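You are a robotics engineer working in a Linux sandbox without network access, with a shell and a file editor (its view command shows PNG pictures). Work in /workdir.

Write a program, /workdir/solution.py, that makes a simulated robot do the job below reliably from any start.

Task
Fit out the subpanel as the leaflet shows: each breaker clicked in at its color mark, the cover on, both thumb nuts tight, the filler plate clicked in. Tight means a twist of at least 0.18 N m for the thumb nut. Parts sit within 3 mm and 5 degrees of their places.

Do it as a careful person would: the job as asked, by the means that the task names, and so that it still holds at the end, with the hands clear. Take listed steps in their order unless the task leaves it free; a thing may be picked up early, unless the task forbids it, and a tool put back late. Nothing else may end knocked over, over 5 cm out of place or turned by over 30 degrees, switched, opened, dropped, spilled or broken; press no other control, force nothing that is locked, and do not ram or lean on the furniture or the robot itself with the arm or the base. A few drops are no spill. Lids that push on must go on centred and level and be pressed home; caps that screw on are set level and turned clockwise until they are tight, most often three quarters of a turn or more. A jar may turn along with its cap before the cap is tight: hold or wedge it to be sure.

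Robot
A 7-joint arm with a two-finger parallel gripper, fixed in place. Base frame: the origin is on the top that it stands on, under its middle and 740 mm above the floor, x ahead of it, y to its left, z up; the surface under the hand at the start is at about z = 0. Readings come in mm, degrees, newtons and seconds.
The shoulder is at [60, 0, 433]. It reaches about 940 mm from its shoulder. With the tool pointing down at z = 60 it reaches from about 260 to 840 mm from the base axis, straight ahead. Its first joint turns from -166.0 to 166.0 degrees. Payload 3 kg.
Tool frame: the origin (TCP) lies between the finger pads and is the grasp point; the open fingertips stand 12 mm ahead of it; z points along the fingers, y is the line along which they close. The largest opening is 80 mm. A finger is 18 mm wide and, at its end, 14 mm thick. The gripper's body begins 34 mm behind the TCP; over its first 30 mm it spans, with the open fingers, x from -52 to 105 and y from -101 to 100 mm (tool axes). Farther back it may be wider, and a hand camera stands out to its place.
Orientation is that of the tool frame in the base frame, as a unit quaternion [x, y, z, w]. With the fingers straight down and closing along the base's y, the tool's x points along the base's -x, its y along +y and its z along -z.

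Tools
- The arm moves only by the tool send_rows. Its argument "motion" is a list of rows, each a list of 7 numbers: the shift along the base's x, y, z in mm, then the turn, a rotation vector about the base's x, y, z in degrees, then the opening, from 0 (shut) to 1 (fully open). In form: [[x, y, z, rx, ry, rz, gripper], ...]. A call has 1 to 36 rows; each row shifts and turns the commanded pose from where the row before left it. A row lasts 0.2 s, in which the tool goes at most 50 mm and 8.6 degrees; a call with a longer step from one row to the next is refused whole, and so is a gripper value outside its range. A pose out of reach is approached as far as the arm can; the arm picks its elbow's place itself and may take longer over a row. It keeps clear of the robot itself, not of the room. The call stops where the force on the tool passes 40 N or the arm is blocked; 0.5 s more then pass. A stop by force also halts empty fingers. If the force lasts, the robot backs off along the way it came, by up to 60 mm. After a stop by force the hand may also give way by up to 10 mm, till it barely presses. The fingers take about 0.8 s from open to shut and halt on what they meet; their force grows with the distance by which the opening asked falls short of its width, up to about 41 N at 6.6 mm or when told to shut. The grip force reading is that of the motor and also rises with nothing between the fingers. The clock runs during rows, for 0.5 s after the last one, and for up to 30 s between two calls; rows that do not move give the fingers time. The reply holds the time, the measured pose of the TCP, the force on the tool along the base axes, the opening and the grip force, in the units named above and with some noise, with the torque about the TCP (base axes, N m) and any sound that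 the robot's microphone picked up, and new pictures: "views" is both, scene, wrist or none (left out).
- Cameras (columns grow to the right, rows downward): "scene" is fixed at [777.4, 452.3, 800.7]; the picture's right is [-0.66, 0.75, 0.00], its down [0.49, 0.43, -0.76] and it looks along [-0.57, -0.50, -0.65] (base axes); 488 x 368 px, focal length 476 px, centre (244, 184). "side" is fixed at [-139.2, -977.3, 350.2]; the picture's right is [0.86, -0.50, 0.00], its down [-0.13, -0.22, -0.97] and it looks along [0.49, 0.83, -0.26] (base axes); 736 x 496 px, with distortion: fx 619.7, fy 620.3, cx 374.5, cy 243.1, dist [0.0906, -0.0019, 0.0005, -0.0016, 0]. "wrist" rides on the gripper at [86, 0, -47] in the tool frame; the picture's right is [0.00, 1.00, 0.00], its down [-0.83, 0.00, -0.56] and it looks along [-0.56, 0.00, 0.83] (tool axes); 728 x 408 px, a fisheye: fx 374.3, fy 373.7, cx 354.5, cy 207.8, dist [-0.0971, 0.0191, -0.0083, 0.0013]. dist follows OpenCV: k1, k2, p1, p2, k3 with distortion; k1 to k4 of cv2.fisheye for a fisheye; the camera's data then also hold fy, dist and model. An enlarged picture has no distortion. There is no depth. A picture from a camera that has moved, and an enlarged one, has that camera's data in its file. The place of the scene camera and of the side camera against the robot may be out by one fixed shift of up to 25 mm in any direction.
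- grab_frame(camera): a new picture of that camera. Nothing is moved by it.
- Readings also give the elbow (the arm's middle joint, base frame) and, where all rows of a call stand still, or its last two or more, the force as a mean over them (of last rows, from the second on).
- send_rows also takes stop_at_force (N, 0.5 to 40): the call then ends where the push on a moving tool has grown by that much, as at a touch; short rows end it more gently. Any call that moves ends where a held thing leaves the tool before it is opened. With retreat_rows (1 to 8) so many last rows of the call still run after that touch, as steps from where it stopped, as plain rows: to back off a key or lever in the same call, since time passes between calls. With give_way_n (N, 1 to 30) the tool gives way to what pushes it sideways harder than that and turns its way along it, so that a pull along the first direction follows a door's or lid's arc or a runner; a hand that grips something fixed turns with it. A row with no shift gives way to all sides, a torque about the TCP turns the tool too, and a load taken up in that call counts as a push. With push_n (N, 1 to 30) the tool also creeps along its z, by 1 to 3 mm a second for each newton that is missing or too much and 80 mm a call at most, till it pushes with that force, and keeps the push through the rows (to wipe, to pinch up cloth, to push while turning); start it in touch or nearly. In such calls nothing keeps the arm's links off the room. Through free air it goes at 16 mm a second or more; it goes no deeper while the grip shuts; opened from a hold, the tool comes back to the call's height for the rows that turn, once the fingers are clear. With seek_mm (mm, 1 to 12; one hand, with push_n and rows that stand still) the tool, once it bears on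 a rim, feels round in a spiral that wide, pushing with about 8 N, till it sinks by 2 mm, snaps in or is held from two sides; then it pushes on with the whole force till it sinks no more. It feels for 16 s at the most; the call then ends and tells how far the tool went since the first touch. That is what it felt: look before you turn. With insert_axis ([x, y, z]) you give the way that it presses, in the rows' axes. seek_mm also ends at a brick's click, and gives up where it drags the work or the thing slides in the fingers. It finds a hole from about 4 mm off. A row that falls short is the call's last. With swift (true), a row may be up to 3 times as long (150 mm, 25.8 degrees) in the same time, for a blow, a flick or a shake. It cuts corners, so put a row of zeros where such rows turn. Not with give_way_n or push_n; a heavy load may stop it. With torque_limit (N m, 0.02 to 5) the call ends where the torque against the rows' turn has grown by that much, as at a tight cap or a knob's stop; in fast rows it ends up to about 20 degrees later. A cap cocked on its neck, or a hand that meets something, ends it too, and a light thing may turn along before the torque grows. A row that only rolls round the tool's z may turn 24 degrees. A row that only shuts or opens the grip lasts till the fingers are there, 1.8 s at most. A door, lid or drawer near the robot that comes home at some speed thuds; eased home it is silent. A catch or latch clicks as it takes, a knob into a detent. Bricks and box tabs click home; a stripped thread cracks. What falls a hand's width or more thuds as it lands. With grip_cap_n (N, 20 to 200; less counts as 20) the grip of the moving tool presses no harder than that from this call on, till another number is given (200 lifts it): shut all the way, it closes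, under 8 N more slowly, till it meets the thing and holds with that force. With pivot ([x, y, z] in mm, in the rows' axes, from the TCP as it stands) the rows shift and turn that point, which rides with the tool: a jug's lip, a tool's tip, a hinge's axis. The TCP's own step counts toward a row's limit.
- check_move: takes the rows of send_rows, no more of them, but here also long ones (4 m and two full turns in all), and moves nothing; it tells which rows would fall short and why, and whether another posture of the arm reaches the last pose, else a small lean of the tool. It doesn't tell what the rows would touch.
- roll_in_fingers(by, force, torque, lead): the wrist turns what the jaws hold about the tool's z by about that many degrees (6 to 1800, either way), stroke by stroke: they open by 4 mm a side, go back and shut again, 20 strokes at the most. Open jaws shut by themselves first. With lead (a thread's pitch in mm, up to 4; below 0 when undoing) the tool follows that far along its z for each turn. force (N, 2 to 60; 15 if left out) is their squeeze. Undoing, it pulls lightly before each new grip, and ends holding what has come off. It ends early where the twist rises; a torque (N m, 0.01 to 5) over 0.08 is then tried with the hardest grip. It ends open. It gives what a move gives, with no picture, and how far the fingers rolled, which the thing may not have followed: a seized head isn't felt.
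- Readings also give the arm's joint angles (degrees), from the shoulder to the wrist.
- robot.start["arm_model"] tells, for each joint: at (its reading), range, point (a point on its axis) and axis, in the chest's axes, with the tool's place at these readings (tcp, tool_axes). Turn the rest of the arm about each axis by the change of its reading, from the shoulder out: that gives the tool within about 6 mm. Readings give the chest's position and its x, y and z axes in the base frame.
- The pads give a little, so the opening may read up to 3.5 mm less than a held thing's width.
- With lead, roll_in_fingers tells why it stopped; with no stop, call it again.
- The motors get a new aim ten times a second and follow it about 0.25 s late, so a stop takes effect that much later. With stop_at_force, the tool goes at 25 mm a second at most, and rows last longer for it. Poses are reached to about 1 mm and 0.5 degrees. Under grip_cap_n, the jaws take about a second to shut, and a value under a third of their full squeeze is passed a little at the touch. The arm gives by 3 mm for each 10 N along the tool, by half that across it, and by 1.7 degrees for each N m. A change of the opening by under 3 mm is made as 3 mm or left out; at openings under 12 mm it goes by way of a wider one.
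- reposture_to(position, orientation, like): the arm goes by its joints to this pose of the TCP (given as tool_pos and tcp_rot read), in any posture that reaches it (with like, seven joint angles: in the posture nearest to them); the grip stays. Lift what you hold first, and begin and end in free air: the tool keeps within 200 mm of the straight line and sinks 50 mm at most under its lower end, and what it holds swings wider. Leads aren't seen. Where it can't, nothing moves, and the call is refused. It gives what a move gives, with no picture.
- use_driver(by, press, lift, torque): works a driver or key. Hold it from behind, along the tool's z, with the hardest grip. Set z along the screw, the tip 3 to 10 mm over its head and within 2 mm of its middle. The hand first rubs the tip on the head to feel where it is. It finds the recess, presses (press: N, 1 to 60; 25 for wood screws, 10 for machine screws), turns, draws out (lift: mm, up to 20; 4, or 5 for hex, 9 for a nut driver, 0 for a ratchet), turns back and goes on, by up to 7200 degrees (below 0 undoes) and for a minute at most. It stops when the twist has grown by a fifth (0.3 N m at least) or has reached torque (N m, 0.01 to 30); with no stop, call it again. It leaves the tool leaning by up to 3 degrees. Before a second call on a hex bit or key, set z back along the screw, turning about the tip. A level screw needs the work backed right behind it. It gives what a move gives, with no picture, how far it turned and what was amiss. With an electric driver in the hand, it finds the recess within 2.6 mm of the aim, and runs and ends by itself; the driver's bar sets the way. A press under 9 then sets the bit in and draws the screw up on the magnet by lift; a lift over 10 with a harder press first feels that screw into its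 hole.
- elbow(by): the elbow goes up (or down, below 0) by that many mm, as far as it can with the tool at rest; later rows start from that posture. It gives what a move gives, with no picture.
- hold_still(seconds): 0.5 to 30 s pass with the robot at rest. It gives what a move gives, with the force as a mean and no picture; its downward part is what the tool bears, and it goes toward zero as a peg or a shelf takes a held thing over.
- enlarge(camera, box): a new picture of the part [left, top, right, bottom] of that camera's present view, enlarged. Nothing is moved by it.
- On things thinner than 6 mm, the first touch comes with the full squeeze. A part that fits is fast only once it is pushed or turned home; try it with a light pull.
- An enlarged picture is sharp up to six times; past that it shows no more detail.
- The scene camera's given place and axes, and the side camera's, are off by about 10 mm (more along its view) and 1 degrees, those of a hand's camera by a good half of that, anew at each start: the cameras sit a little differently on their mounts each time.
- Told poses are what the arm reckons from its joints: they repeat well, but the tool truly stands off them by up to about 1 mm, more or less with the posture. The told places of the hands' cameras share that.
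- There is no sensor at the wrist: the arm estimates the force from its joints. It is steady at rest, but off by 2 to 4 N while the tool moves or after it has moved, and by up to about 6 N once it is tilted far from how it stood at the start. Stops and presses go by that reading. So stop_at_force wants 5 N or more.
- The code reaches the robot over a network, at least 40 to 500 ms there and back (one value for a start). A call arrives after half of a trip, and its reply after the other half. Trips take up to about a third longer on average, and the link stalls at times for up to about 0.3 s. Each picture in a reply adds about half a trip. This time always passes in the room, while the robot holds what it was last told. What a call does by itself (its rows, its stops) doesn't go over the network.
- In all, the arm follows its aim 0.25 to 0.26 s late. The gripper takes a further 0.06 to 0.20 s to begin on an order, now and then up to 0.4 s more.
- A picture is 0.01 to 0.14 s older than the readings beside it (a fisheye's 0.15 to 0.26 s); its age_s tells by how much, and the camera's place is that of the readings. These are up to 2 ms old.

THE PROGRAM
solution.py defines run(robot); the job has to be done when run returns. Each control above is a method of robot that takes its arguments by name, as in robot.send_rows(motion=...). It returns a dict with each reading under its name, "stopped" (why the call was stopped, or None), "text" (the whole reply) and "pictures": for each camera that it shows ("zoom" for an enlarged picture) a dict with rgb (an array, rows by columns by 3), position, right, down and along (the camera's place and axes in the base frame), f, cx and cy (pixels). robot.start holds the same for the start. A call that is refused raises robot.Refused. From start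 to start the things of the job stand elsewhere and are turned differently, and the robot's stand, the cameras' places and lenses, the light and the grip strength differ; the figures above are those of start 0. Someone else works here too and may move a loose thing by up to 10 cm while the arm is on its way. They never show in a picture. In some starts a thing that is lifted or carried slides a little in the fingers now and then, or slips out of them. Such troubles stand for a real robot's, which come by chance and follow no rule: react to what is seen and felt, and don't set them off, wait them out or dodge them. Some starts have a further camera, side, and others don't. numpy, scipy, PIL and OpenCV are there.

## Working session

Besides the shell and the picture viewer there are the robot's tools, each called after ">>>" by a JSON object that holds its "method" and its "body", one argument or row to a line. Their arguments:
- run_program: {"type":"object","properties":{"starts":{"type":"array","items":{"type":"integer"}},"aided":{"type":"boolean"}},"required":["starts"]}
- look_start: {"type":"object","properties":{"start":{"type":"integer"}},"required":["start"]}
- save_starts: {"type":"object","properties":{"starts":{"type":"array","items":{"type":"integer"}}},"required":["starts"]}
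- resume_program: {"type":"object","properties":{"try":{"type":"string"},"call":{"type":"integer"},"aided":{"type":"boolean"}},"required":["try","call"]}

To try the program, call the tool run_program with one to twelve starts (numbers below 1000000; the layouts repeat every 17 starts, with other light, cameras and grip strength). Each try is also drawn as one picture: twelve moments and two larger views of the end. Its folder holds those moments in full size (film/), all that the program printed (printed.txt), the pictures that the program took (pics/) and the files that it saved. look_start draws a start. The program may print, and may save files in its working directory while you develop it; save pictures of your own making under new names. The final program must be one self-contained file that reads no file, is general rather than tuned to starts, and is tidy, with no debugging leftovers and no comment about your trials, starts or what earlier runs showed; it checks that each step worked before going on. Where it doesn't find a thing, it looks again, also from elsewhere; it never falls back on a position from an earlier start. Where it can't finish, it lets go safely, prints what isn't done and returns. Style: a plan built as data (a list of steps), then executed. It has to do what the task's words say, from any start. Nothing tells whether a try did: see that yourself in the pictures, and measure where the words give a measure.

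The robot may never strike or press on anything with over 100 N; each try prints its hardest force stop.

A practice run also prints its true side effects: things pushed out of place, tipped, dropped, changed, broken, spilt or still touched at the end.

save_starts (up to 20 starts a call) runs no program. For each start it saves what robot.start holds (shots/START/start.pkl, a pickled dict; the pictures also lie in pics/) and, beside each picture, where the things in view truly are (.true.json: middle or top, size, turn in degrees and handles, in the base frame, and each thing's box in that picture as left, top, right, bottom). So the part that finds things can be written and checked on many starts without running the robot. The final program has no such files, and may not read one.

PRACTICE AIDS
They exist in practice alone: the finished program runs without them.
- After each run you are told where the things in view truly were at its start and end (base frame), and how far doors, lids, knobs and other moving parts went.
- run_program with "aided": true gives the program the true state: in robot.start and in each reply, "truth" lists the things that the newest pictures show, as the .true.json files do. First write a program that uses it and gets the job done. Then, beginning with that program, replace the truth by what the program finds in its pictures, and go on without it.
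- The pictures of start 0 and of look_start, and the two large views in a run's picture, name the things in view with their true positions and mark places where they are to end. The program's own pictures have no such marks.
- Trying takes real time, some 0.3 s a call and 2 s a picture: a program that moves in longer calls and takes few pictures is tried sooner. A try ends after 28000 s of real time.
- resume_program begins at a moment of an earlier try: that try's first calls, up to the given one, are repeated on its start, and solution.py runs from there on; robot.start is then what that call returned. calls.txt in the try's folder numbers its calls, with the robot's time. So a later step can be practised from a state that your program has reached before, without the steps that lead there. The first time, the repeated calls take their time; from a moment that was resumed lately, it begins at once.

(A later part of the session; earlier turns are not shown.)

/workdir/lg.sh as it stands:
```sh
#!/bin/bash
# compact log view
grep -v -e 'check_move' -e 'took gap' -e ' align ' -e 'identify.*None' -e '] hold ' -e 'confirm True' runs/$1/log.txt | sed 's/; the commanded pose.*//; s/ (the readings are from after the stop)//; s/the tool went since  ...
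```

```bash
cd /workdir; cat > lgd.sh <<'E'
#!/bin/bash
./lg.sh $1 400 | grep -v -e identify -e ' found ' -e 'feel True' -e '] lower' -e "went:" -e 'heard: snap' -e ' roll ' -e RECOVER -e 'on purpose' -e 'torque grew' -e 'heard: thud' | sed 's/\[ *-\?[0-9.]* *-\?[0-9.]* *-\?[0-9.]* *-\?[0-9.]* *-\?[0-9.]* *-\?[0-9.]* *-\?[0-9.]*\] [0-9.]*s$//; s/, (.subpanel., \[[0-9., -]*133.0\], \[[0-9., -]*133.0\], 0)//; s/\.0\([],]\)/\1/g; s/  */ /g; s/^\[\([0-9]*\) t[0-9]* p[0-9]*\]/\1/' | awk '/DROP/{on=1} on' | awk '/TRUTH/{if(t++%2)next} {print}' | cut -c1-${2:-150}
E
chmod +x lgd.sh; echo == 5013; ./lgd.sh 032_start5013 | tail -n +45 | head -20; for s in 5019 5022 5020 5023; do echo == $s; ./lgd.sh 032_start$s | grep -v -e ' LEG ' -e 'STEP.*True' | head -40; done
```

```text
== 5013
TRUTH 11 [('double b', [568, 350, 25], [217, 90, 25], 90), ('thumb nu', [245, 322, 103], [-105, 62, 103], 0), ('thumb nu', [455, 322, 103], [105, 62, 
585 rummage [305. 363.] 171 3 [3128.56 0.8 0.34] [365.3 435.2 11.7] [-0.1 0.02 0.99] err [ 1.3 -0.8 -1.3]
594 rummage [365. 435.] 76 3 [3316.89 0.86 0.39] [365.1 436.1 12.8] [0.05 0. 1. ] err [ 1.1 0.1 -0.2]
594 seek filler plate ['filler plate'] -> [] [(([365., 436., 12.]), False)]
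594 NO LEG the filler plate
594 STEP the filler plate False real 3087
END []
== 5019
DROP blue breaker at [225. 121. 136.] of 11 28
TRUTH 1 [('fifteen-', [431, -74, 87], [225, 121, 87], 0)]
88 rummage [436. -27.] 180 3 [7336.79 0.48 0.32] [431.9 -73.5 88.7] [ 0.01 -0.01 1. ] err [0.9 0.5 1.7]
97 rummage [432. -73.] 88 3 [7630.35 0.54 0.42] [431.9 -73.9 87.1] [-0.01 -0.01 1. ] err [0.9 0.1 0.1]
97 seek blue breaker ['blue breaker'] -> [] [(([201., -82., 12.]), False), (([432., -74., 87.]), True)]
DROP cover at [-66. 52. 142.] of 18 22
TRUTH 3 [('subpanel', [360, 206, 116], [-56, 50, 116], 7)]
147 rummage [353. 173.] 258 3 [64440.91 0.47 0.39] [360. 206.9 118.3] [-0.04 -0.1 0.99] err [-0. 0.9 2.3]
156 rummage [360. 207.] 185 3 [60970.08 0.45 0.38] [360. 206.9 117.6] [-0.04 -0.1 0.99] err [-0. 0.9 1.6]
156 seek cover ['cover'] -> [] [(([360., 207., 118.]), True)]
DROP thumb nut at [ 40. 137. 125.] of 28 36
TRUTH 5 [('thumb nu', [478, 78, 8], [73, 168, 8], 0)]
203 rummage [432. 155.] 160 3 [1459.8 0.87 0.32] [478.7 77.8 9.1] [ 0. -0. 1.] err [ 0.7 -0.2 1.1]
212 rummage [479. 78.] 62 3 [1462.69 0.87 0.34] [478. 78.8 10.3] [0. 0. 1.] err [-0. 0.8 2.3]
212 seek thumb nut ['thumb nut'] -> [] [(([ 123., -253., 8.]), False), (([478., 79., 8.]), False)]
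310 STEP the right thumb nut False real 1676
DROP filler plate at [155. 51. 117.] of 15 21
TRUTH 7 [('thumb nu', [372, 255, 103], [-105, 62, 103], 0), ('filler p', [286, -47, 13], [197, -24, 13], 0)]
340 rummage [331. 27.] 171 3 [3371.38 0.87 0.35] [287.8 -46.7 12.9] [-0. 0.01 1. ] err [ 1.8 0.3 -0.1]
349 rummage [288. -47.] 76 3 [3761.52 0.94 0.42] [287.2 -46.3 13.6] [-0.01 -0.01 1. ] err [1.2 0.7 0.6]
349 seek filler plate ['filler plate'] -> [] [(([287., -46., 12.]), False)]
END []
== 5022
DROP blue breaker at [ 102. -155. 142.] of 7 21
TRUTH 1 [('fifteen-', [-60, -195, 12], [47, -370, 12], 90)]
86 rummage [ 186. -229.] 180 3 [5049.12 0.31 0.19] [ -30.5 -182.8 68.5] [ 0.48 -0.84 -0.26] err [29.5 12.2 56.5]
91 seek blue breaker ['blue breaker'] -> [] [(([ 444., -508., 12.]), False), (([ -58., -195., 12.]), False)]
DROP cover at [-163. 49. 142.] of 16 24
178 rummage [381. -34.] 258 3 [72504.05 0.62 0.35] [350.8 36.8 78.6] [0.5 0.01 0.87] err [ 0.8 -0.2 1.6]
TRUTH 3 [('subpanel', [350, 37, 77], [-187, 40, 77], 30)]
187 rummage [351. 37.] 185 3 [80142.52 0.62 0.37] [350.3 37.1 78.5] [0.49 0.01 0.87] err [0.3 0.1 1.5]
187 seek cover ['cover'] -> [] [(([350., 37., 78.]), True)]
DROP thumb nut at [ 50. 92. 125.] of 19 27
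236 rummage [ 402. -157.] 160 3 [1474.74 0.83 0.38] [ 401.1 -189.5 106. ] [-0. -0. 1.] err [0.1 0.5 3. ]
TRUTH 5 [('thumb nu', [401, -190, 103], [40, 91, 103], 0)]
245 rummage [ 401. -189.] 62 3 [1432.02 0.86 0.39] [ 401. -190.2 106. ] [ 0. -0. 1.] err [-0. -0.2 3. ]
245 seek thumb nut ['thumb nut'] -> [] [(([ 108., -554., 8.]), False), (([ 401., -190., 106.]), True)]
 #256 ['the held thing left the tool
the left thumb nut: the held thing left the tool
269 rummage [379. -60.] 160 3 [1471.01 0.84 0.35] [386.8 -79.7 104.7] [-0. -0. 1.] err [-0.2 0.3 1.7]
TRUTH 7 [('thumb nu', [387, -80, 103], [-70, 77, 103], 0)]
278 rummage [387. -80.] 62 3 [1456.01 0.87 0.45] [387.4 -79.7 103. ] [-0. 0. 1.] err [ 0.4 0.3 -0. ]
278 seek thumb nut ['thumb nut'] -> [] [(([ 108., -554., 8.]), False), (([387., -80., 103.]), True)]
 #392 ['the held thing left the tool
DROP thumb nut at [213. 18. 125.] of 14 20
401 seek thumb nut ['thumb nut'] -> [] [(([ 134., -543., 8.]), False)]
DROP filler plate at [148. -4. 129.] of 15 20
526 rummage [ 293. -266.] 171 3 [2975.03 0.84 0.29] [ 351.7 -322.7 12.4] [-0.59 0.32 -0.74] err [-0.3 0.3 -3.6]
TRUTH 9 [('thumb nu', [372, -255, 103], [105, 63, 103], 0), ('thumb nu', [372, -45, 103], [-105, 62, 103], 0), ('filler p', [352, -323, 16], [173, 43,
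535 rummage [ 352. -323.] 76 3 [2949.85 0.91 0.4 ] [ 351.9 -323.2 17.3] [-0.69 0.34 -0.63] err [-0.1 -0.2 1.3]
535 seek filler plate ['filler plate'] -> [] [(([ 352., -323., 17.]), True)]
535 STEP the filler plate False real 2756
END []
== 5020
DROP blue breaker at [ 15. -88. 142.] of 12 19
TRUTH 1 [('fifteen-', [453, 98, 12], [102, -212, 12], 90)]
118 rummage [444. 134.] 180 3 [12909.16 0.82 0.3 ] [454. 96.3 12.8] [-1. 0.01 -0.04] err [ 1. -1.7 0.8]
127 rummage [454. 96.] 88 3 [12251.19 0.78 0.38] [454.6 97.9 12.7] [-1. 0. -0.01] err [ 1.6 -0.1 0.7]
127 seek blue breaker ['blue breaker'] -> [] [(([739., 514., 12.]), False), (([455., 98., 12.]), False)]
 #139 ['the held thing left the tool
the blue breaker at slot 1: the held thing left the tool
TRUTH 3 [('fifteen-', [474, 135, 37], [123, -175, 37], 0)]
152 rummage [472. 91.] 180 3 [8218.51 0.55 0.29] [474.5 134.7 38.1] [-0.02 0.01 1. ] err [ 0.5 -0.3 1.1]
161 rummage [475. 135.] 88 3 [9069.33 0.6 0.41] [473.9 135.7 38.3] [-0. -0.01 1. ] err [-0.1 0.7 1.3]
161 seek blue breaker ['blue breaker'] -> [] [(([739., 514., 12.]), False), (([474., 136., 37.]), False)]
the blue breaker at slot 1: the held thing left the tool
TRUTH 5 [('fifteen-', [504, 129, 12], [153, -181, 12], 90)]
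186 rummage [435. 181.] 180 3 [12994.55 0.88 0.28] [504.6 127.8 13. ] [-1. 0.02 -0.03] err [ 0.6 -1.2 1. ]
195 rummage [505. 128.] 88 3 [12242.01 0.78 0.31] [505.8 128.3 13.8] [-1. -0.01 0. ] err [ 1.8 -0.7 1.8]
195 seek blue breaker ['blue breaker'] -> [] [(([739., 514., 12.]), False), (([506., 128., 12.]), False)]
DROP red breaker at [ 61. 8. 143.] of 16 22
TRUTH 7 [('twenty-a', [400, 236, 77], [49, -74, 77], 127)]
284 rummage [370. 310.] 180 3 [1155.3 0.13 0.16] [463.3 241.2 59. ] [ 0.38 0.63 -0.68] err [ 63.3 5.2 -18. ]
306 rummage [351. 310.] 180 3 [1030.17 0.13 0.14] [459.8 247.5 57.7] [-0.39 0.68 -0.62] err [ 59.8 11.5 -19.3]
447 seek red breaker ['red breaker'] -> ['red breaker'] [(([667., 336., 38.]), False)]
DROP green breaker at [ 109. -141. 142.] of 9 21
TRUTH 9 [('twenty-a', [372, 255, 61], [21, -55, 61], 87), ('double b', [414, 92, 25], [63, -218, 25], 90)]
538 rummage [440. 193.] 180 3 [15818.16 0.8 0.31] [416.3 91.6 27.9] [ 1. 0.01 -0.01] err [ 2.3 -0.4 2.9]
547 rummage [416. 92.] 88 3 [13616.73 0.72 0.33] [416. 92. 25.1] [1. 0.01 0. ] err [ 2. -0. 0.1]
547 seek green breaker ['green breaker'] -> [] [(([416., 92., 25.]), False)]
 #578 ['the held thing left the tool
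the green breaker at slot 3: the held thing left the tool
TRUTH 11 [('twenty-a', [372, 255, 61], [21, -55, 61], 87), ('double b', [538, -10, 25], [187, -320, 25], 90)]
591 rummage [501. 100.] 180 3 [15321.62 0.82 0.34] [538.7 -9.2 27.4] [-1. -0.01 0. ] err [0.7 0.8 2.4]
600 rummage [539. -9.] 88 3 [14229.47 0.74 0.3 ] [538.9 -9. 26.1] [-1. -0.01 -0. ] err [0.9 1. 1.1]
600 seek green breaker ['green breaker'] -> [] [(([539., -9., 25.]), False)]
the green breaker at slot 3: it has slid in the fingers
the green breaker at slot 3: changed by as much as was asked
 #654 ['the held thing left the tool
663 seek green breaker ['green breaker'] -> [] [(([536., 110., 25.]), False)]
the green breaker at slot 3: it slipped out of the fingers
TRUTH 13 [('twenty-a', [372, 255, 61], [21, -55, 61], 87), ('double b', [488, 107, 37], [137, -203, 37], 0)]
711 rummage [499. 100.] 180 3 [19226.69 0.7 0.33] [489.2 105.9 36.6] [ 0.04 -0. 1. ] err [ 1.2 -1.1 -0.4]
720 rummage [489. 106.] 88 3 [20639.89 0.77 0.39] [489.4 107.2 37.2] [ 0.01 -0. 1. ] err [1.4 0.2 0.2]
== 5023
DROP red breaker at [-119. 93. 155.] of 15 37
TRUTH 1 [('twenty-a', [395, -32, 130], [-118, 85, 130], 0), ('cordless', [874, -106, 286], [-45, 564, 286], 180)]
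264 rummage [400. -50.] 180 3 [7748.52 0.52 0.42] [395.4 -32.3 128.5] [0. 0. 1.] err [ 0.4 -0.3 -1.5]
273 rummage [395. -32.] 88 3 [8323.16 0.56 0.45] [395.3 -31.7 130.5] [ 0. -0. 1.] err [0.3 0.3 0.5]
273 seek red breaker ['red breaker'] -> [] [(([395., -32., 130.]), True)]
 #311 ['the held thing left the tool
the blue breaker at slot 6: the held thing left the tool
318 seek blue breaker ['blue breaker'] -> [] [(([ 517., -578., 12.]), False)]
 #350 ['the held thing left the tool
the blue breaker at slot 6: the held thing left the tool
TRUTH 3 [('fifteen-', [400, 112, 12], [-262, 89, 12], 90)]
363 rummage [413. 98.] 180 3 [13162.87 0.83 0.27] [401.3 111.2 13.6] [1. 0.02 0.07] err [ 1.3 -0.8 1.6]
372 rummage [401. 111.] 88 3 [12056.11 0.76 0.45] [400.5 112.2 12.9] [ 1. -0.01 -0.01] err [0.5 0.2 0.9]
372 seek blue breaker ['blue breaker'] -> [] [(([401., 112., 12.]), False)]
DROP blue breaker at [ 38. -3. 154.] of 33 37
TRUTH 5 [('fifteen-', [263, -228, 77], [78, -47, 77], 133)]
421 rummage [ 289. -198.] 180 3 [3548.49 0.23 0.17] [ 261.2 -232.3 94.1] [ 0.03 -0.72 0.69] err [-1.8 -4.3 17.1]
444 rummage [ 310. -150.] 180 3 [3091.23 0.22 0.22] [ 259.2 -229.1 94.4] [-0.09 -0.72 0.69] err [-3.8 -1.1 17.4]
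TRUTH 7 [('fifteen-', [263, -228, 77], [78, -47, 77], 133)]
453 rummage [ 259. -229.] 88 3 [4413.87 0.36 0.24] [ 255.8 -233.2 96.4] [-0.09 -0.81 0.57] err [-7.2 -5.2 19.4]
453 seek blue breaker ['blue breaker'] -> [] [(([ 256., -233., 96.]), True)]
478 confirm False blue breaker [0.16 0.09] moved [0. 0.] [400. 75. 37.] err [ 1. 14. 5.]
the blue breaker at slot 6: it is not where it was
509 rummage [400. 75.] 180 3 [4990.79 0.61 0.43] [398.9 60.9 31.9] [ 0.03 -0.37 -0.93] err [-0.1 -0.1 -0.1]
TRUTH 9 [('fifteen-', [399, 61, 32], [-211, 89, 32], 158)]
518 rummage [399. 61.] 88 3 [4865.73 0.53 0.43] [400.2 60.1 32.1] [ 0. 0.38 -0.92] err [ 1.2 -0.9 0.1]
518 seek blue breaker ['blue breaker'] -> [] [(([400., 60., 32.]), True)]
536 STEP the blue breaker at slot 6 False real 3171
DROP yellow breaker at [145. -49. 142.] of 12 16
583 rummage [ 276. -240.] 180 3 [4071.97 0.27 0.24] [ 326.6 -463.4 32.4] [-0.45 0.73 0.52] err [-5.4 -2.4 20.4]
TRUTH 11 [('fifteen-', [400, 76, 32], [-226, 89, 32], 158), ('ground f', [332, -461, 12], [311, 22, 12], 90)]
592 rummage [ 327. -463.] 88 3 [13156.51 0.83 0.44] [ 331.7 -462.4 12.1] [-1. -0. -0.01] err [-0.3 -1.4 0.1]
592 seek yellow breaker ['yellow breaker'] -> [] [(([ 332., -462., 12.]), False)]
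 #604 ['the held thing left the tool
the yellow breaker at slot 7: the held thing left the tool
617 rummage [ 321. -486.] 180 3 [13950.72 0.89 0.4 ] [ 333.4 -456.9 11.7] [-1. -0. 0.01] err [-0.6 -0.9 -0.3]
TRUTH 13 [('fifteen-', [400, 76, 32], [-226, 89, 32], 158), ('ground f', [334, -456, 12], [306, 24, 12], 90)]
626 rummage [ 333. -457.] 88 3 [12636.48 0.81 0.48] [ 333.7 -456.9 12.1] [-1. 0. -0.] err [-0.3 -0.9 0.1]
626 seek yellow breaker ['yellow breaker'] -> [] [(([ 334., -457., 12.]), False)]
 #668 ['passed its limit at 40 N
```

```bash
cd /workdir; cat fake.py; cat src/c_shapes.py; cat src/d_find.py
```

```text
"""Kinematic stand-in for the robot: runs the real Fitter logic with true poses instead of pictures."""
import os
exec(open('dev.py').read())
L=pickle.load(open('layouts.pkl','rb'))
PIC=json.load(open('start0/pics/000_wrist.json'))
class Fake:
    class Refused(Exception): pass
    def __init__(s,q): s.q=np.array(q,float); s.gap=80.; s.t=0; s.n=0; s.aim=tool_at(s.q); s.start=s.reply(); s.width=0
    def reply(s,stop=None,text=''):
        T=tool_at(s.q); s.n+=1
        return {'tool_pos':T[:3,3].tolist(),'tcp_rot':Rotation.from_matrix(T[:3,:3]).as_quat().tolist(),'joint angles':s.q.tolist(),'finger_gap':s.gap,'force':[0,0,0],'moment':[0,0,0],'stopped':stop,'text':text}
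    def send_rows(s,motion,**o):
        for r in motion:
            B=pose(s.aim[:3,3]+r[:3],twist([0,0,0,*r[3:6]])[:3,:3]@s.aim[:3,:3])
            if np.abs(r[:6]).max()>0:
                p=follow(s.q,fill_in([s.aim,B],15,4))
                if not len(p): s.aim=tool_at(s.q); return s.reply(None,'out of reach')
                s.q=p[0,-1]
            s.aim=B; s.gap=max(r[6]*80,s.width); s.t+=.2 if 'stop_at_force' not in o else max(.2,np.linalg.norm(r[:3])/25)
        s.t+=.7
        return s.reply()
    def check_move(s,motion): return {'text':''}
    def reposture_to(s,position,orientation,like):
        s.t+=1+np.abs(s.q-like).max()/45; s.q=np.array(like); s.aim=tool_at(s.q); return s.reply()
def view_at(hand,screens):
    C=hand.pose@CAMERA_ON_TOOL
    return View(dict(PIC,rgb=np.zeros((408,728,3),np.uint8),position=C[:3,3],right=C[:3,0],down=C[:3,1],along=C[:3,2]),np.eye(4),[*screens,(hand.pose,finger_boxes(hand.gap)+PALM_BOXES)])
def play(name,items,q0,upto=99,verbose=False):
    robot=Fake(q0); f=Fitter(robot); lk=f.lookout; truth=[Thing(k,T) for k,T in items]; log=[]; t0=time.time()
    looks=[0]
    def look(points=None,without=None): looks[0]+=1; return view_at(f.hand,f.bench.screens(without))
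    lk.look=look
    def visible(v,t,share):
        scr=v.screens; v.screens=[s for s in scr if s[1] is not t.shape.boxes]+[(o.pose,o.shape.boxes) for o in truth if o is not t and o.kind in PARTS]
        P=apply(t.pose,t.shape.spots[::3]); ok=v.shows(v.project(P),10)&~v.hides(P); v.screens=scr
        return ok.mean()>share
    def find_large(kind,near,poses=None):
        t=[t for t in truth if t.kind==kind][0]
        for v in lk.overlooks(near,38):
            if visible(v,t,.6) and np.linalg.norm((t.middle-v.eye)[:2])<400: f.bench.add(t); return t,v
        raise Trouble('no '+kind)
    def find_parts(kinds,near,most=None):
        n=0
        for v in lk.overlooks(near,20):
            n+=1
            for t in truth:
                if t.kind in PARTS and t not in f.bench.things and visible(v,t,.85) and np.linalg.norm((t.middle-v.eye)[:2])<520: f.bench.add(t)
            if not lk.missing(kinds): break
        log.append(f'looks{n}'+str(lk.missing(kinds) or ''))
    lk.find_large=find_large; lk.find_parts=find_parts
    g=globals(); g['align']=lambda m,p,s:(m,p); g['refine']=lambda sh,v,T,*a:(T,1); g['locate']=lambda sh,c,poses,*a,**k:(1,1,1,poses[0]); g['Chart']=lambda *a,**k:None
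    lk.confirm=lambda t:True; lk.hold_of=lambda t,h:(h,1)
    def take(t,leg): f.reach_for(t,leg); robot.width=leg.grip.width; f.hand.jaws(0); f.held,f.hold,f.trail=t,leg.grip.hold,[f.hand.aim]
    def lower(T,**k): f.hand.go(T); return 0
    def let_go(at,plain=f.let_go): w=robot.width; robot.width=0; plain(at)
    def slide(t,leg): f.reach_for(t,leg); f.hand.go(leg.way[-1]); t.pose=leg.goal
    def fasten(self,place,aside): f.hand.go(place@f.hold)
    def run_leg(step,t,leg,aside,plain=f.run_leg):
        log.append(('D' if not leg.grip.width else 'F' if leg.final else 'U' if leg.goal[2,2]>.9 else 'H')); plain(step,t,leg,aside)
    f.take,f.lower,f.let_go,f.slide,f.run_leg=take,lower,let_go,slide,run_leg
    plan=build_plan()[:upto]
    for s in plan: s.fasten=fasten
    def do(step,plain=f.fit):
        log.append(' '+step.kind[0]+':'); r=plain(step)
        if not r: log.append('FAIL')
        return r
    f.fit=do
    try: lk.survey(); log.append(f' t{robot.t:.0f} v{looks[0]}'); execute(f,plan)
    except Trouble as t:
        import traceback; log.append(f' GIVEUP {t} {[x.name for x in traceback.extract_tb(t.__traceback__)][1:]} {robot.q.round()}')
    print(name,''.join(log),f't{robot.t:.0f} cpu{time.time()-t0:.0f}','LEFT %d'%len(plan) if plan else '',flush=True)
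    return f
def q_of(s): return pickle.load(open(f'shots/{s}/start.pkl','rb'))['joint angles']
if __name__=='__main__':
    for s in map(int,sys.argv[2:]): play(s,L[s],q_of(s),int(sys.argv[1]))


# --------------------------------------------------------------------------
# The things of the job: boxes and labels, each in a frame on its underside
# --------------------------------------------------------------------------

def outline(b):
    """The edges of a box, or of a flat one."""
    points = np.unique(corners(b), axis=0)
    return [(p, q) for k, p in enumerate(points) for q in points[:k] if (p != q).sum() == 1]


def circle(x, y, z, radius, count=16):
    angles = np.linspace(0, 2 * math.pi, count + 1)
    points = [x, y, z] + radius / math.cos(math.pi / count) * np.c_[np.cos(angles), np.sin(angles), 0 * angles]
    return list(zip(points, points[1:]))


@dataclass
class Pinch:
    """A place for the pads: the axis along which they close, the width there, the point between
    them, and the height of a ledge that the fingers have to stay above."""
    axis: int
    width: float
    point: tuple
    ledge: float = -math.inf


class Shape:
    """blocks and labels are (paint, box) pairs; a label is a flat box on a block's face.

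    extras are further blocks, to keep clear of but not looked for; the first pinch is the one for fitting;
    rests are the turns in which the thing lies still, upright first."""

    def __init__(self, blocks, labels=(), lines=None, more_lines=(), extras=(), pinches=(), rests=(),
                 grain=5.0, round=False):
        self.boxes = [b for _, b in blocks]
        self.bounds = np.array([np.min(self.boxes, (0, 1)), np.max(self.boxes, (0, 1))])
        self.middle = self.bounds.mean(0)
        self.bulk = [self.bounds] if round else self.boxes + [b for _, b in extras]
        self.painted = [*extras, *blocks, *[(paint, b + [[-0.3], [0.3]]) for paint, b in labels]]
        self.pinches, self.round = pinches, round
        if lines is None:
            lines = [edge for _, b in (*blocks, *labels) for edge in outline(b)]
        self.edges = np.array([*lines, *more_lines], float)
        spots = [spot for paint, b in blocks for spot in self.face_spots(paint, b, labels, grain)]
        self.spots, self.normals, self.paints = map(np.array, zip(*spots))
        self.rests = [self.resting(T) for T in rests or [np.eye(4)]]

    def resting(self, T):
        """T's turn, with the middle over the origin and the lowest corner at height zero."""
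        lowest = min(apply(T, corners(b))[:, 2].min() for b in self.boxes)
        return shift(*-apply(T, self.middle)[:2], -lowest) @ T

    def settled(self, T):
        """The nearest pose to T in which the thing rests on the bench."""
        rest = max(self.rests, key=lambda R: R[2, :3] @ T[2, :3])
        spin = T[:3, :3] @ rest[:3, :3].T
        yaw = math.atan2(spin[1, 0] - spin[0, 1], spin[0, 0] + spin[1, 1])
        return flat(*apply(T, self.middle)[:2], math.degrees(yaw)) @ rest

    @staticmethod
    def face_spots(paint, b, labels, grain):
        """Points spread over a block's faces, each with its normal times its area, and its paint."""
        size = b[1] - b[0]
        counts = np.maximum(1, np.round(size / grain)).astype(int)
        ticks = [lo + (np.arange(n) + 0.5) * length / n for lo, length, n in zip(b[0], size, counts)]
        for axis in range(3):
            area = np.delete(size / counts, axis).prod()
            for side, sign in ((0, -1), (1, 1)):
                grid = np.meshgrid(*ticks[:axis], b[side, axis], *ticks[axis + 1:])
                for point in np.stack(grid, -1).reshape(-1, 3):
                    under = [name for name, (lo, hi) in labels if ((point > lo - 0.4) & (point < hi + 0.4)).all()]
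                    yield point, sign * area * np.eye(3)[axis], (under or [paint])[-1]


ALL_SIDES = [np.eye(4), turn("y", 90), turn("y", -90), turn("x", 90), turn("x", -90)]
COLOURS = ("blue", "red", "green", "yellow")
PITCH = 25.4
SHOULDER_TOP, NOSE_TOP, NOSE_HALF = 49.5, 63.5, 21.0


def breaker_shape(colour, poles, body="black", handle_top=74.0):
    half = poles * PITCH / 2 - 0.4
    sides = [("white", box(x, x, -24, 20, 17.6, 41.6)) for x in (-half, half)] if body == "black" else []
    return Shape([(body, box(-half, half, -38, 38, 0, SHOULDER_TOP)),
                  (body, box(-half, half, -NOSE_HALF, NOSE_HALF, SHOULDER_TOP, NOSE_TOP)),
                  (colour, box(3.3 - half, half - 3.3, -16, -5.3, NOSE_TOP, handle_top))],
                 [(colour, box(1.3 - half, half - 1.3, -1, 20.5, 63.8, 63.8)), *sides],
                 pinches=[Pinch(1, 2 * NOSE_HALF, (0, 0, 56.5), SHOULDER_TOP), Pinch(0, 2 * half, (0, 0, 50)),
                          Pinch(2, NOSE_TOP, (0, 10, NOSE_TOP / 2)),
                          *[Pinch(2, SHOULDER_TOP, (0, y, SHOULDER_TOP / 2)) for y in (-33, 33)]],
                 rests=ALL_SIDES)


RIM, SEAT, SLOT_Y, STUD_TOP = 92.0, 40.0, -30.0, 104.0
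STUDS = ((-105.0, 62.0), (105.0, 62.0))
COVER_TOP, FILLER_SEAT = 3.0, 88.0
MARKS = (("blue", 1), ("red", 1), ("green", 2), ("red", 1), ("blue", 1), ("yellow", 1))


def slot_x(first, poles=1):
    return (first + poles / 2 - 4) * PITCH


def panel_shape():
    firsts = np.cumsum([0] + [poles for _, poles in MARKS])
    cells = [(colour, box(slot_x(k, 0) + 1.16, slot_x(k + poles, 0) - 1.16, 18.1, 33.9, 57.4, 57.4))
             for k, (colour, poles) in zip(firsts, MARKS)]
    strip = box(-101.7, 101.7, 17, 35, 50, 57.4)
    walls = [box(-135, 135, y, y + 3, 12, RIM) for y in (-110, 107)] + [box(x, x + 3, -110, 110, 12, RIM) for x in (-135, 132)]
    lugs = [box(x, x + 41.1, 48, 76, RIM - 3, RIM - 0.3) for x in (-132, 90.9)]
    flats = [box(-135, 135, -110, 110, RIM, RIM), box(-132, 132, -107, 107, RIM, RIM),
             *[b.clip(b[1] * [0, 0, 1] - [999, 999, 0]) for b in (strip, *lugs)], *[b for _, b in cells]]
    darks = [box(-132, 132, -107, 107, 12, 14), box(-106, 106, -76, 36, 14, SEAT), box(-106, 106, 9, 36, SEAT, 52)]
    steel = [box(-106, 106, -76, -69, SEAT, 52), box(-69, 69, 80, 88, 14, 43),
             *[box(x, x + 16, 44, 60, 14, 52) for x in (-47, 31)],
             *[box(x - 3, x + 3, y - 3, y + 3, RIM, STUD_TOP) for x, y in STUDS]]
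    stabs = [box(slot_x(k) - 1, slot_x(k) + 1, -9, 7, SEAT, 52) for k in range(8)]
    return Shape([*[("grey", b) for b in walls + lugs], *[("black", b) for b in darks], ("white", strip)],
                 cells, lines=[edge for b in flats for edge in outline(b)], grain=12.0,
                 extras=[("bench", box(-160, 160, -135, 135, 0, 12)),
                         *[("white", b) for b in steel], *[("red", b) for b in stabs]])


def cover_shape():
    window = box(-102.4, 102.4, -52.2, -7.8, COVER_TOP, COVER_TOP)
    labels = [("white", box(-55, 55, 57, 93, COVER_TOP, COVER_TOP)), ("white", box(-102, 102, -94, -64, COVER_TOP, COVER_TOP))]
    bar = box(-30, 30, 22, 32, COVER_TOP, 25)
    sheets = [box(-135, 135, -110, -52.2, 0, COVER_TOP), box(-135, 135, -7.8, 110, 0, COVER_TOP),
              *[box(x, x + 32.6, -52.2, -7.8, 0, COVER_TOP) for x in (-135, 102.4)]]
    flats = [box(-135, 135, -110, 110, COVER_TOP, COVER_TOP), window, bar, *[b for _, b in labels]]
    return Shape([*[("grey", b) for b in sheets], ("black", bar)], labels,
                 lines=[edge for b in flats for edge in outline(b)],
                 more_lines=[edge for x, y in STUDS for edge in circle(x, y, COVER_TOP, 3.6, 8)],
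                 extras=[("sheet", b) for b in sheets], pinches=[Pinch(1, 10, (0, 27, 17), COVER_TOP)], grain=12.0)


def nut_shape():
    blocks = [box(-6.2, 6.2, -6.2, 6.2, 0, 3.5), box(-9.1, 9.1, -9.1, 9.1, 3.5, 16)] + [
        b for lo, hi in ((-12.2, -9.1), (9.1, 12.2)) for b in (box(lo, hi, -4.5, 4.5, 3.5, 16), box(-4.5, 4.5, lo, hi, 3.5, 16))]
    rims = ((3.5, 12.3, 24), (14.4, 12.3, 24), (16, 12.2, 24), (16, 3.4, 12))
    return Shape([("brass", b) for b in blocks], [("hole", box(-2, 2, -2, 2, 16, 16))],
                 lines=[edge for rim in rims for edge in circle(0, 0, *rim)],
                 pinches=[Pinch(1, 25, (0, 0, 15))], grain=2.6, round=True)


SHAPES = {
    "blue breaker": breaker_shape("blue", 1),
    "red breaker": breaker_shape("red", 1, handle_top=75.5),
    "green breaker": breaker_shape("green", 2),
    "yellow breaker": breaker_shape("yellow", 1, body="white"),
    "filler plate": Shape([("black", box(-12.1, 12.1, -21.6, 21.6, 0, 7)), ("black", box(-12.1, 12.1, -26, 26, 7, 9.3)),
                           ("black", box(-10, 10, -2.2, 2.2, 9.3, 24.5))],
                          pinches=[Pinch(1, 4.4, (0, 0, 18), 9.3), Pinch(0, 24.2, (0, 0, 8))],
                          rests=ALL_SIDES[:3], grain=4.0),
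    "thumb nut": nut_shape(),
    "cover": cover_shape(),
    "panel": panel_shape(),
    "leaflet": Shape([("paper", box(-210, 210, -152, 152, 0, 2))], lines=outline(box(-210, 210, -152, 152, 2, 2)),
                     extras=[("bench", box(-210, 210, -152, 60, -175, 0))], rests=[turn("x", 60.5)], grain=20.0),
}


# --------------------------------------------------------------------------
# Finding a shape in pictures: by its colours first, then by its edges
# --------------------------------------------------------------------------

# How each paint looks against the bench: log brightness, log red over green and log green over blue,
# each with its spread. A paint that looks otherwise in deep shade or in a glint has a second line.
LOOKS = (
    ("bench", (-0.15, -0.02, -0.02), (0.50, 0.07, 0.08)),
    ("black", (-0.70, -0.20, -0.32), (0.55, 0.08, 0.08)),
    ("black", (-1.50, -0.05, -0.10), (0.40, 0.15, 0.18)),
    ("paper", (0.00, -0.19, -0.28), (0.60, 0.08, 0.10)),
    ("grey", (-0.10, -0.28, -0.42), (0.55, 0.09, 0.10)),
    ("sheet", (-0.10, -0.28, -0.42), (0.25, 0.09, 0.10)),
    ("white", (0.50, -0.20, -0.28), (0.35, 0.07, 0.07)),
    ("blue", (-0.20, -0.68, -0.85), (0.60, 0.25, 0.22)),
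    ("blue", (0.20, -0.40, -0.62), (0.50, 0.09, 0.10)),
    ("red", (-0.60, 0.80, -0.20), (0.60, 0.30, 0.20)),
    ("red", (0.10, 0.25, -0.26), (0.50, 0.15, 0.08)),
    ("green", (0.10, -0.85, 0.25), (0.60, 0.30, 0.30)),
    ("green", (0.30, -0.48, -0.05), (0.50, 0.10, 0.12)),
    ("yellow", (0.30, -0.03, 1.10), (0.55, 0.12, 0.50)),
    ("brass", (-0.20, 0.05, 0.62), (0.65, 0.15, 0.30)),
    ("brass", (0.65, -0.25, 0.40), (0.35, 0.15, 0.35)),
    ("hole", (-2.10, 0.40, 0.30), (0.70, 0.50, 0.50)),
)
PAINTS = list(dict.fromkeys(paint for paint, _, _ in LOOKS))
SHADES = np.array([next(mean for name, mean, _ in LOOKS if name == paint) for paint in PAINTS]) - LOOKS[0][1]
WORTH = dict.fromkeys((*COLOURS, "hole"), 4)


@cache
def layers_of(shape):
    return np.array([PAINTS.index(paint) for paint in shape.paints])


def shown(shape, eye):
    """The area of each of the shape's spots that shows from eye, times its paint's worth."""
    area = np.maximum(0, (shape.normals * unit(eye - shape.spots)).sum(1))
    area[area > 0] *= ~rays_blocked(eye, shape.spots[area > 0], shape.boxes)
    return area * np.array([WORTH.get(paint, 1) for paint in PAINTS])[layers_of(shape)]


class Chart:
    """A picture laid on a level square, as evidence of each paint against the bench and the known things."""

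    def __init__(self, view, centre, half, cell, floor=0.0, known=()):
        self.view, self.cell, self.floor = view, cell, floor
        ticks = np.arange(-half, half, cell)
        self.grid = np.stack(np.meshgrid(centre[0] + ticks, centre[1] + ticks, floor, indexing="ij"), -1)[:, :, 0]
        pixels = view.project(self.grid)
        surface, behind = self.backdrop(known)
        self.heights = surface[..., 2]
        front = surface + 8 * unit(view.eye - surface) if known else self.grid
        self.seen = view.shows(pixels) & ~view.hides(front) & (behind != PAINTS.index("paper"))
        blur = 0.4 * cell * view.focal[0] / (view.eye[2] - floor)
        picture = cv2.GaussianBlur(view.rgb.astype(np.float32), (0, 0), max(blur, 0.5))
        level = np.log(cv2.remap(picture, pixels.astype(np.float32), None, cv2.INTER_LINEAR) + 4)
        cast = np.dstack([level[..., 1], level[..., 0] - level[..., 1], level[..., 1] - level[..., 2]]) - SHADES[behind]
        warmth = cast[..., 1] + cast[..., 2]
        if self.seen.any():
            cast -= np.median(cast[self.seen & (warmth >= np.median(warmth[self.seen]))], axis=0)
        plain = (self.seen & (np.abs(cast[..., 1:]).max(-1) < 0.12)).astype(float)
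        cast[..., 0] -= self.blurred(cast[..., 0] * plain, 70) / (self.blurred(plain, 70) + 0.02)
        self.tones = np.float32(cast + SHADES[behind])
        odds = np.full((len(PAINTS), *warmth.shape), 0.02, np.float32)
        for paint, mean, spread in LOOKS:
            odds[PAINTS.index(paint)] += np.exp(-0.5 * (((self.tones - mean) / spread) ** 2).sum(-1))
        due = np.array([cv2.dilate(np.uint8(behind == k), np.ones((3, 3))) for k in range(len(PAINTS))])
        due[PAINTS.index("white")] |= due[np.isin(PAINTS, (*COLOURS, "grey", "sheet"))].max(0)
        expected = (odds * due).max(0)
        self.evidence = self.seen * np.clip(np.log(odds / (expected ** 0.6 * odds.max(0) ** 0.4)) / 2, -1, 1)

    def backdrop(self, known):
        """For each cell, the point of the bench or of the known things that shows there, and its paint."""
        eye = self.view.eye
        way = np.full(self.grid.shape[:2], eye[2] / (eye[2] - self.floor))
        behind = np.zeros(way.shape, int)
        for thing in known:
            back = inv(thing.pose)
            rays = apply(back, eye), apply(back, self.grid)
            for paint, b in thing.shape.painted:
                entry = entries(*rays, b)
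                behind[entry < way] = PAINTS.index(paint)
                way = np.minimum(way, entry)
        return eye + (self.grid - eye) * way[..., None], behind

    def blurred(self, layer, millimetres):
        small = max(1, int(millimetres / self.cell / 4))
        coarse = cv2.resize(layer, None, fx=1 / small, fy=1 / small, interpolation=cv2.INTER_AREA)
        return cv2.resize(cv2.GaussianBlur(coarse, (0, 0), millimetres / self.cell / small), layer.shape[::-1])

    def cells(self, points):
        """Where points show on the chart, and how many cells they move per millimetre."""
        eye = self.view.eye
        gain = (eye[2] - self.floor) / np.maximum(eye[2] - points[..., 2:], 1)
        return (eye[:2] + (points[..., :2] - eye[:2]) * gain - self.grid[0, 0, :2]) / self.cell, gain / self.cell

    def read(self, layers, points):
        """The evidence of each layer's paint at each point, and whether no known thing lies before the point."""
        rows, columns = np.moveaxis(np.clip(self.cells(points)[0] + 0.5, 0, len(self.grid) - 1).astype(int), -1, 0)
        bare = points[..., 2] > self.heights[rows, columns] - 3
        return self.evidence[layers, rows, columns] * bare, bare

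    def match(self, shape, T, offsets):
        """The evidence, in square millimetres, for the shape at T moved by each offset; and the most there can be."""
        weights = shown(shape, apply(inv(T), self.view.eye)) * (0.65 + 0.35 * unit(shape.normals) @ T[2, :3])
        facing = np.flatnonzero(weights)
        weights, layers = weights[facing], layers_of(shape)[facing]
        at, gain = self.cells(apply(T, shape.spots[facing]))
        size = len(self.grid)
        rows, columns = (np.clip(at[:, k] + 0.5 + np.outer(offsets[:, k], gain), 0, size - 1).astype(int) for k in (0, 1))
        return self.evidence.ravel()[(layers * size + rows) * size + columns] @ weights, weights.sum() + 1e-6

    def search(self, shape, poses, reach, step):
        """The best level shift of each pose within reach, as (evidence, share of the most, pose), best first."""
        ticks = np.arange(-(reach // step), reach // step + 1) * step
        offsets = np.stack(np.meshgrid(ticks, ticks), -1).reshape(-1, 2)
        offsets = offsets[np.hypot(*offsets.T) <= reach + step / 2]
        found = []
        for T in poses:
            scores, most = self.match(shape, T, offsets)
            found.append((scores.max(), scores.max() / most, shift(*offsets[scores.argmax()]) @ T))
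        return sorted(found, key=lambda entry: -entry[0])


def edge_points(shape, spacing):
    lengths = np.linalg.norm(shape.edges[:, 1] - shape.edges[:, 0], axis=1)
    counts = np.maximum(1, (lengths / spacing).astype(int))
    first, second = np.repeat(shape.edges, counts, axis=0).transpose(1, 0, 2)
    share = np.concatenate([(np.arange(n) + 0.5) / n for n in counts])[:, None]
    return first + share * (second - first), unit(second - first)


def edge_peaks(view, pixels, normals, scales, reach):
    """Across each point of an outline: how far off the picture's edges lie, in mm, and how clear they are."""
    ticks = np.linspace(-1.5 * reach, 1.5 * reach, 61)
    across = pixels[:, None] + normals[:, None] * (ticks * scales[:, None])[..., None]
    step, along = normals[:, None], (normals[:, ::-1] * [1, -1] * scales[:, None])[:, None]
    slope = sum(view.sample(across + k * along + step) - view.sample(across + k * along - step) for k in (-0.6, 0, 0.6))
    slope = np.linalg.norm(slope / 3, axis=-1) / np.sqrt(view.sample(across).mean(-1) / 100 + 0.1)
    before, middle, after = slope[:, :-2], slope[:, 1:-1], slope[:, 2:]
    peak = (middle > before) & (middle >= after)
    nudge = 0.5 * (before - after) / np.where(peak, before - 2 * middle + after, -np.inf)
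    return ticks[1:-1] + nudge * (ticks[1] - ticks[0]), peak * middle ** 2 / (middle ** 2 + 25 ** 2)


def refine(shape, views, T, spread, reaches, axes=np.eye(3)):
    """The pose near T that lays the shape's edges on those in the pictures, and the share of them that show.

    spread is the error to expect along and about the axes; reaches say how far to look, round by round."""
    points, directions = edge_points(shape, max(1.5, np.ptp(shape.bounds, axis=0).max() / 70))
    pivot = pose(apply(T, shape.middle), axes)
    numbers, prior = np.zeros(6), 1 / np.square(spread, dtype=float)

    def placed(x):
        return pivot @ twist(x) @ inv(pivot) @ T

    def measure(view, reach):
        now = placed(numbers)
        world = apply(now, points)
        clear = (view.shows(view.project(world), 8) & ((world - view.eye) @ view.camera[:3, 2] > 10)
                 & ~view.hides(world) & ~rays_blocked(apply(inv(now), view.eye), points, shape.boxes))
        if clear.sum() < 12:
            return None
        pixels, scales = view.project(world[clear]), 1 / view.grain(world[clear])
        normals = unit(view.project(apply(now, (points + 0.1 * directions)[clear])) - pixels)[:, ::-1] * [1, -1]
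        slopes = np.stack([((view.project(apply(placed(numbers + 0.01 * row), points[clear])) - pixels) * normals).sum(1)
                           for row in np.eye(6)], 1) / scales[:, None] / 0.01
        return slopes, *edge_peaks(view, pixels, normals, scales, reach)

    for reach in reaches:
        measured = list(filter(None, (measure(view, reach) for view in views)))
        if not measured:
            return T, 0.0
        slopes, offsets, clarity = map(np.concatenate, zip(*measured))
        change = np.zeros(6)
        for width in np.geomspace(0.6 * reach, 0.25 * reach, 8):
            pull = clarity * np.exp(-0.5 * ((offsets - (slopes @ change)[:, None]) / width) ** 2)
            total = pull.sum(1)
            wanted, trust = (pull * offsets).sum(1) / (total + 1e-9), total / (total + 0.3)
            weighed = slopes.T * trust / (0.25 + 0.4 * reach) ** 2
            change = np.linalg.solve(weighed @ slopes + np.diag(prior), weighed @ wanted - prior * numbers)
        numbers = numbers + change
    return placed(numbers), trust.mean()


def distinct(found, count, distance, angle):
    """The first entries, each ending in a pose, that differ from those before them."""
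    kept = []
    for entry in found:
        if all((np.array(apart(entry[-1], other[-1])) > (distance, angle)).any() for other in kept):
            kept.append(entry)
        if len(kept) == count:
            break
    return kept


def locate(shape, chart, poses, reach, lift=0.1):
    """Where the shape shows best, within reach of one of the poses: (evidence, its share, edge support, pose)."""
    step = max(3.0, np.ptp(shape.bounds, axis=0).max() / 14)
    results, leeway = [], 0.01 if shape.round else 7.5
    for _, _, T in distinct(chart.search(shape, poses, reach, step)[:60], 4, 2 * step, 25):
        middle = pose(apply(T, shape.middle))
        turned = [middle @ turn("z", angle) @ inv(middle) @ T for angle in np.linspace(-leeway, leeway, 7)]
        T = chart.search(shape, turned, step, step / 4)[0][2]
        finest = max(0.7, 0.6 * chart.view.grain(middle[:3, 3]))
        T, support = refine(shape, [chart.view], T, [step, step, lift, 0.1, 0.1, leeway / 2], np.geomspace(0.6 * step + 1, finest, 3))
        evidence, most = chart.match(shape, T, np.zeros((1, 2)))
        results.append((evidence[0], evidence[0] / most, support, T))
    return max(results, key=lambda result: result[0] * result[2])


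class Rummage:
    """Looks for a shape that may lie any way up, in charts of one place from several sides.

    Random poses are drawn to where the shape's paints show, and the best are bettered in ever smaller steps."""

    def __init__(self, shape, charts):
        self.shape, self.charts = shape, charts
        self.chance = np.random.default_rng(0)
        self.tumble = 0.001 if shape.round else 1.0  # a round part comes to lie level
        self.sides = unit(self.chance.normal(size=(400, 3)))
        areas = np.array([shown(shape, shape.middle + 400 * side) for side in self.sides], np.float32)
        outer = areas.any(0)
        self.areas, self.layers, self.spots = areas[:, outer], layers_of(shape)[outer], shape.spots[outer] - shape.middle

    def rate(self, middles, turns, used):
        """The evidence of the spots used with the shape in each pose, less a fine for buried ones; and the most there can be."""
        points = np.float32(middles[:, None] + self.spots[used] @ turns.transpose(0, 2, 1))
        evidence, most, buried = 0, 1e-6, True
        for chart in self.charts:
            side = (np.einsum("ni,nij->nj", chart.view.eye - middles, turns) @ self.sides.T).argmax(1)
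            areas, (signs, bare) = self.areas[:, used][side], chart.read(self.layers[used], points)
            evidence, most, buried = evidence + (signs * areas).sum(1), most + areas.sum(1), buried & ~bare
        return evidence - 0.5 * buried @ self.areas[:, used].mean(0), most

    def draw(self, points, layer, count):
        """The best of many poses that put a spot of one paint on one of the points where that paint shows."""
        pull = np.maximum(0, np.mean([chart.read(layer, points)[0] for chart in self.charts], 0)) ** 6 + 1e-12
        turns = Rotation.from_rotvec(self.tumble * Rotation.random(6000, random_state=self.chance).as_rotvec()).as_matrix()
        if len(self.shape.rests) == 1:
            turns = turns[turns[:, 2, 2] > 0]
        anchors = np.einsum("nij,nj->ni", turns, self.chance.choice(self.spots[self.layers == layer], len(turns)))
        middles = self.chance.choice(points, len(turns), p=pull / pull.sum()) - anchors
        best = np.argsort(-self.rate(middles, turns, np.s_[::3])[0])[:count]
        return middles[best], turns[best]

    def better(self, middles, turns, spread, tries=24):
        steps = self.chance.normal(0, spread, (2, len(turns), tries, 3)) * np.linspace(0, 1, tries)[:, None]
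        middles = (middles[:, None] + steps[0] * np.abs(self.spots).max() / 6).reshape(-1, 3)
        turns = Rotation.from_rotvec(0.3 * self.tumble * steps[1].reshape(-1, 3)).as_matrix() @ turns.repeat(tries, axis=0)
        scores = self.rate(middles, turns, np.s_[::2])[0].reshape(-1, tries)
        order = np.argsort(-scores.max(1))[:len(scores) - 1]
        best = order * tries + scores[order].argmax(1)
        return middles[best], turns[best]

    def locate(self, region):
        """Where the shape shows best in a box: (evidence, its share, edge support, pose)."""
        shape, points = self.shape, self.chance.uniform(*region, (200000, 3))
        layers = np.unique(self.layers)
        middles, turns = map(np.concatenate, zip(*[self.draw(points, layer, 60 // len(layers)) for layer in layers]))
        for spread in np.geomspace(1, 0.08, 36):
            middles, turns = self.better(middles, turns, spread)
        results = []
        for T, in distinct([[pose(middle, R) @ pose(-shape.middle)] for middle, R in zip(middles, turns)], 10, 3, 10):
            T, support = refine(shape, [chart.view for chart in self.charts], T, [3] * 3 + [4 * self.tumble] * 3, (4, 2.5, 1.5, 1))
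            evidence, most = self.rate(apply(T, [shape.middle]), T[None, :3, :3], np.s_[:])
            results.append((evidence[0], evidence[0] / most[0], support, T))
        return max(results, key=lambda result: result[0] * result[2])
```

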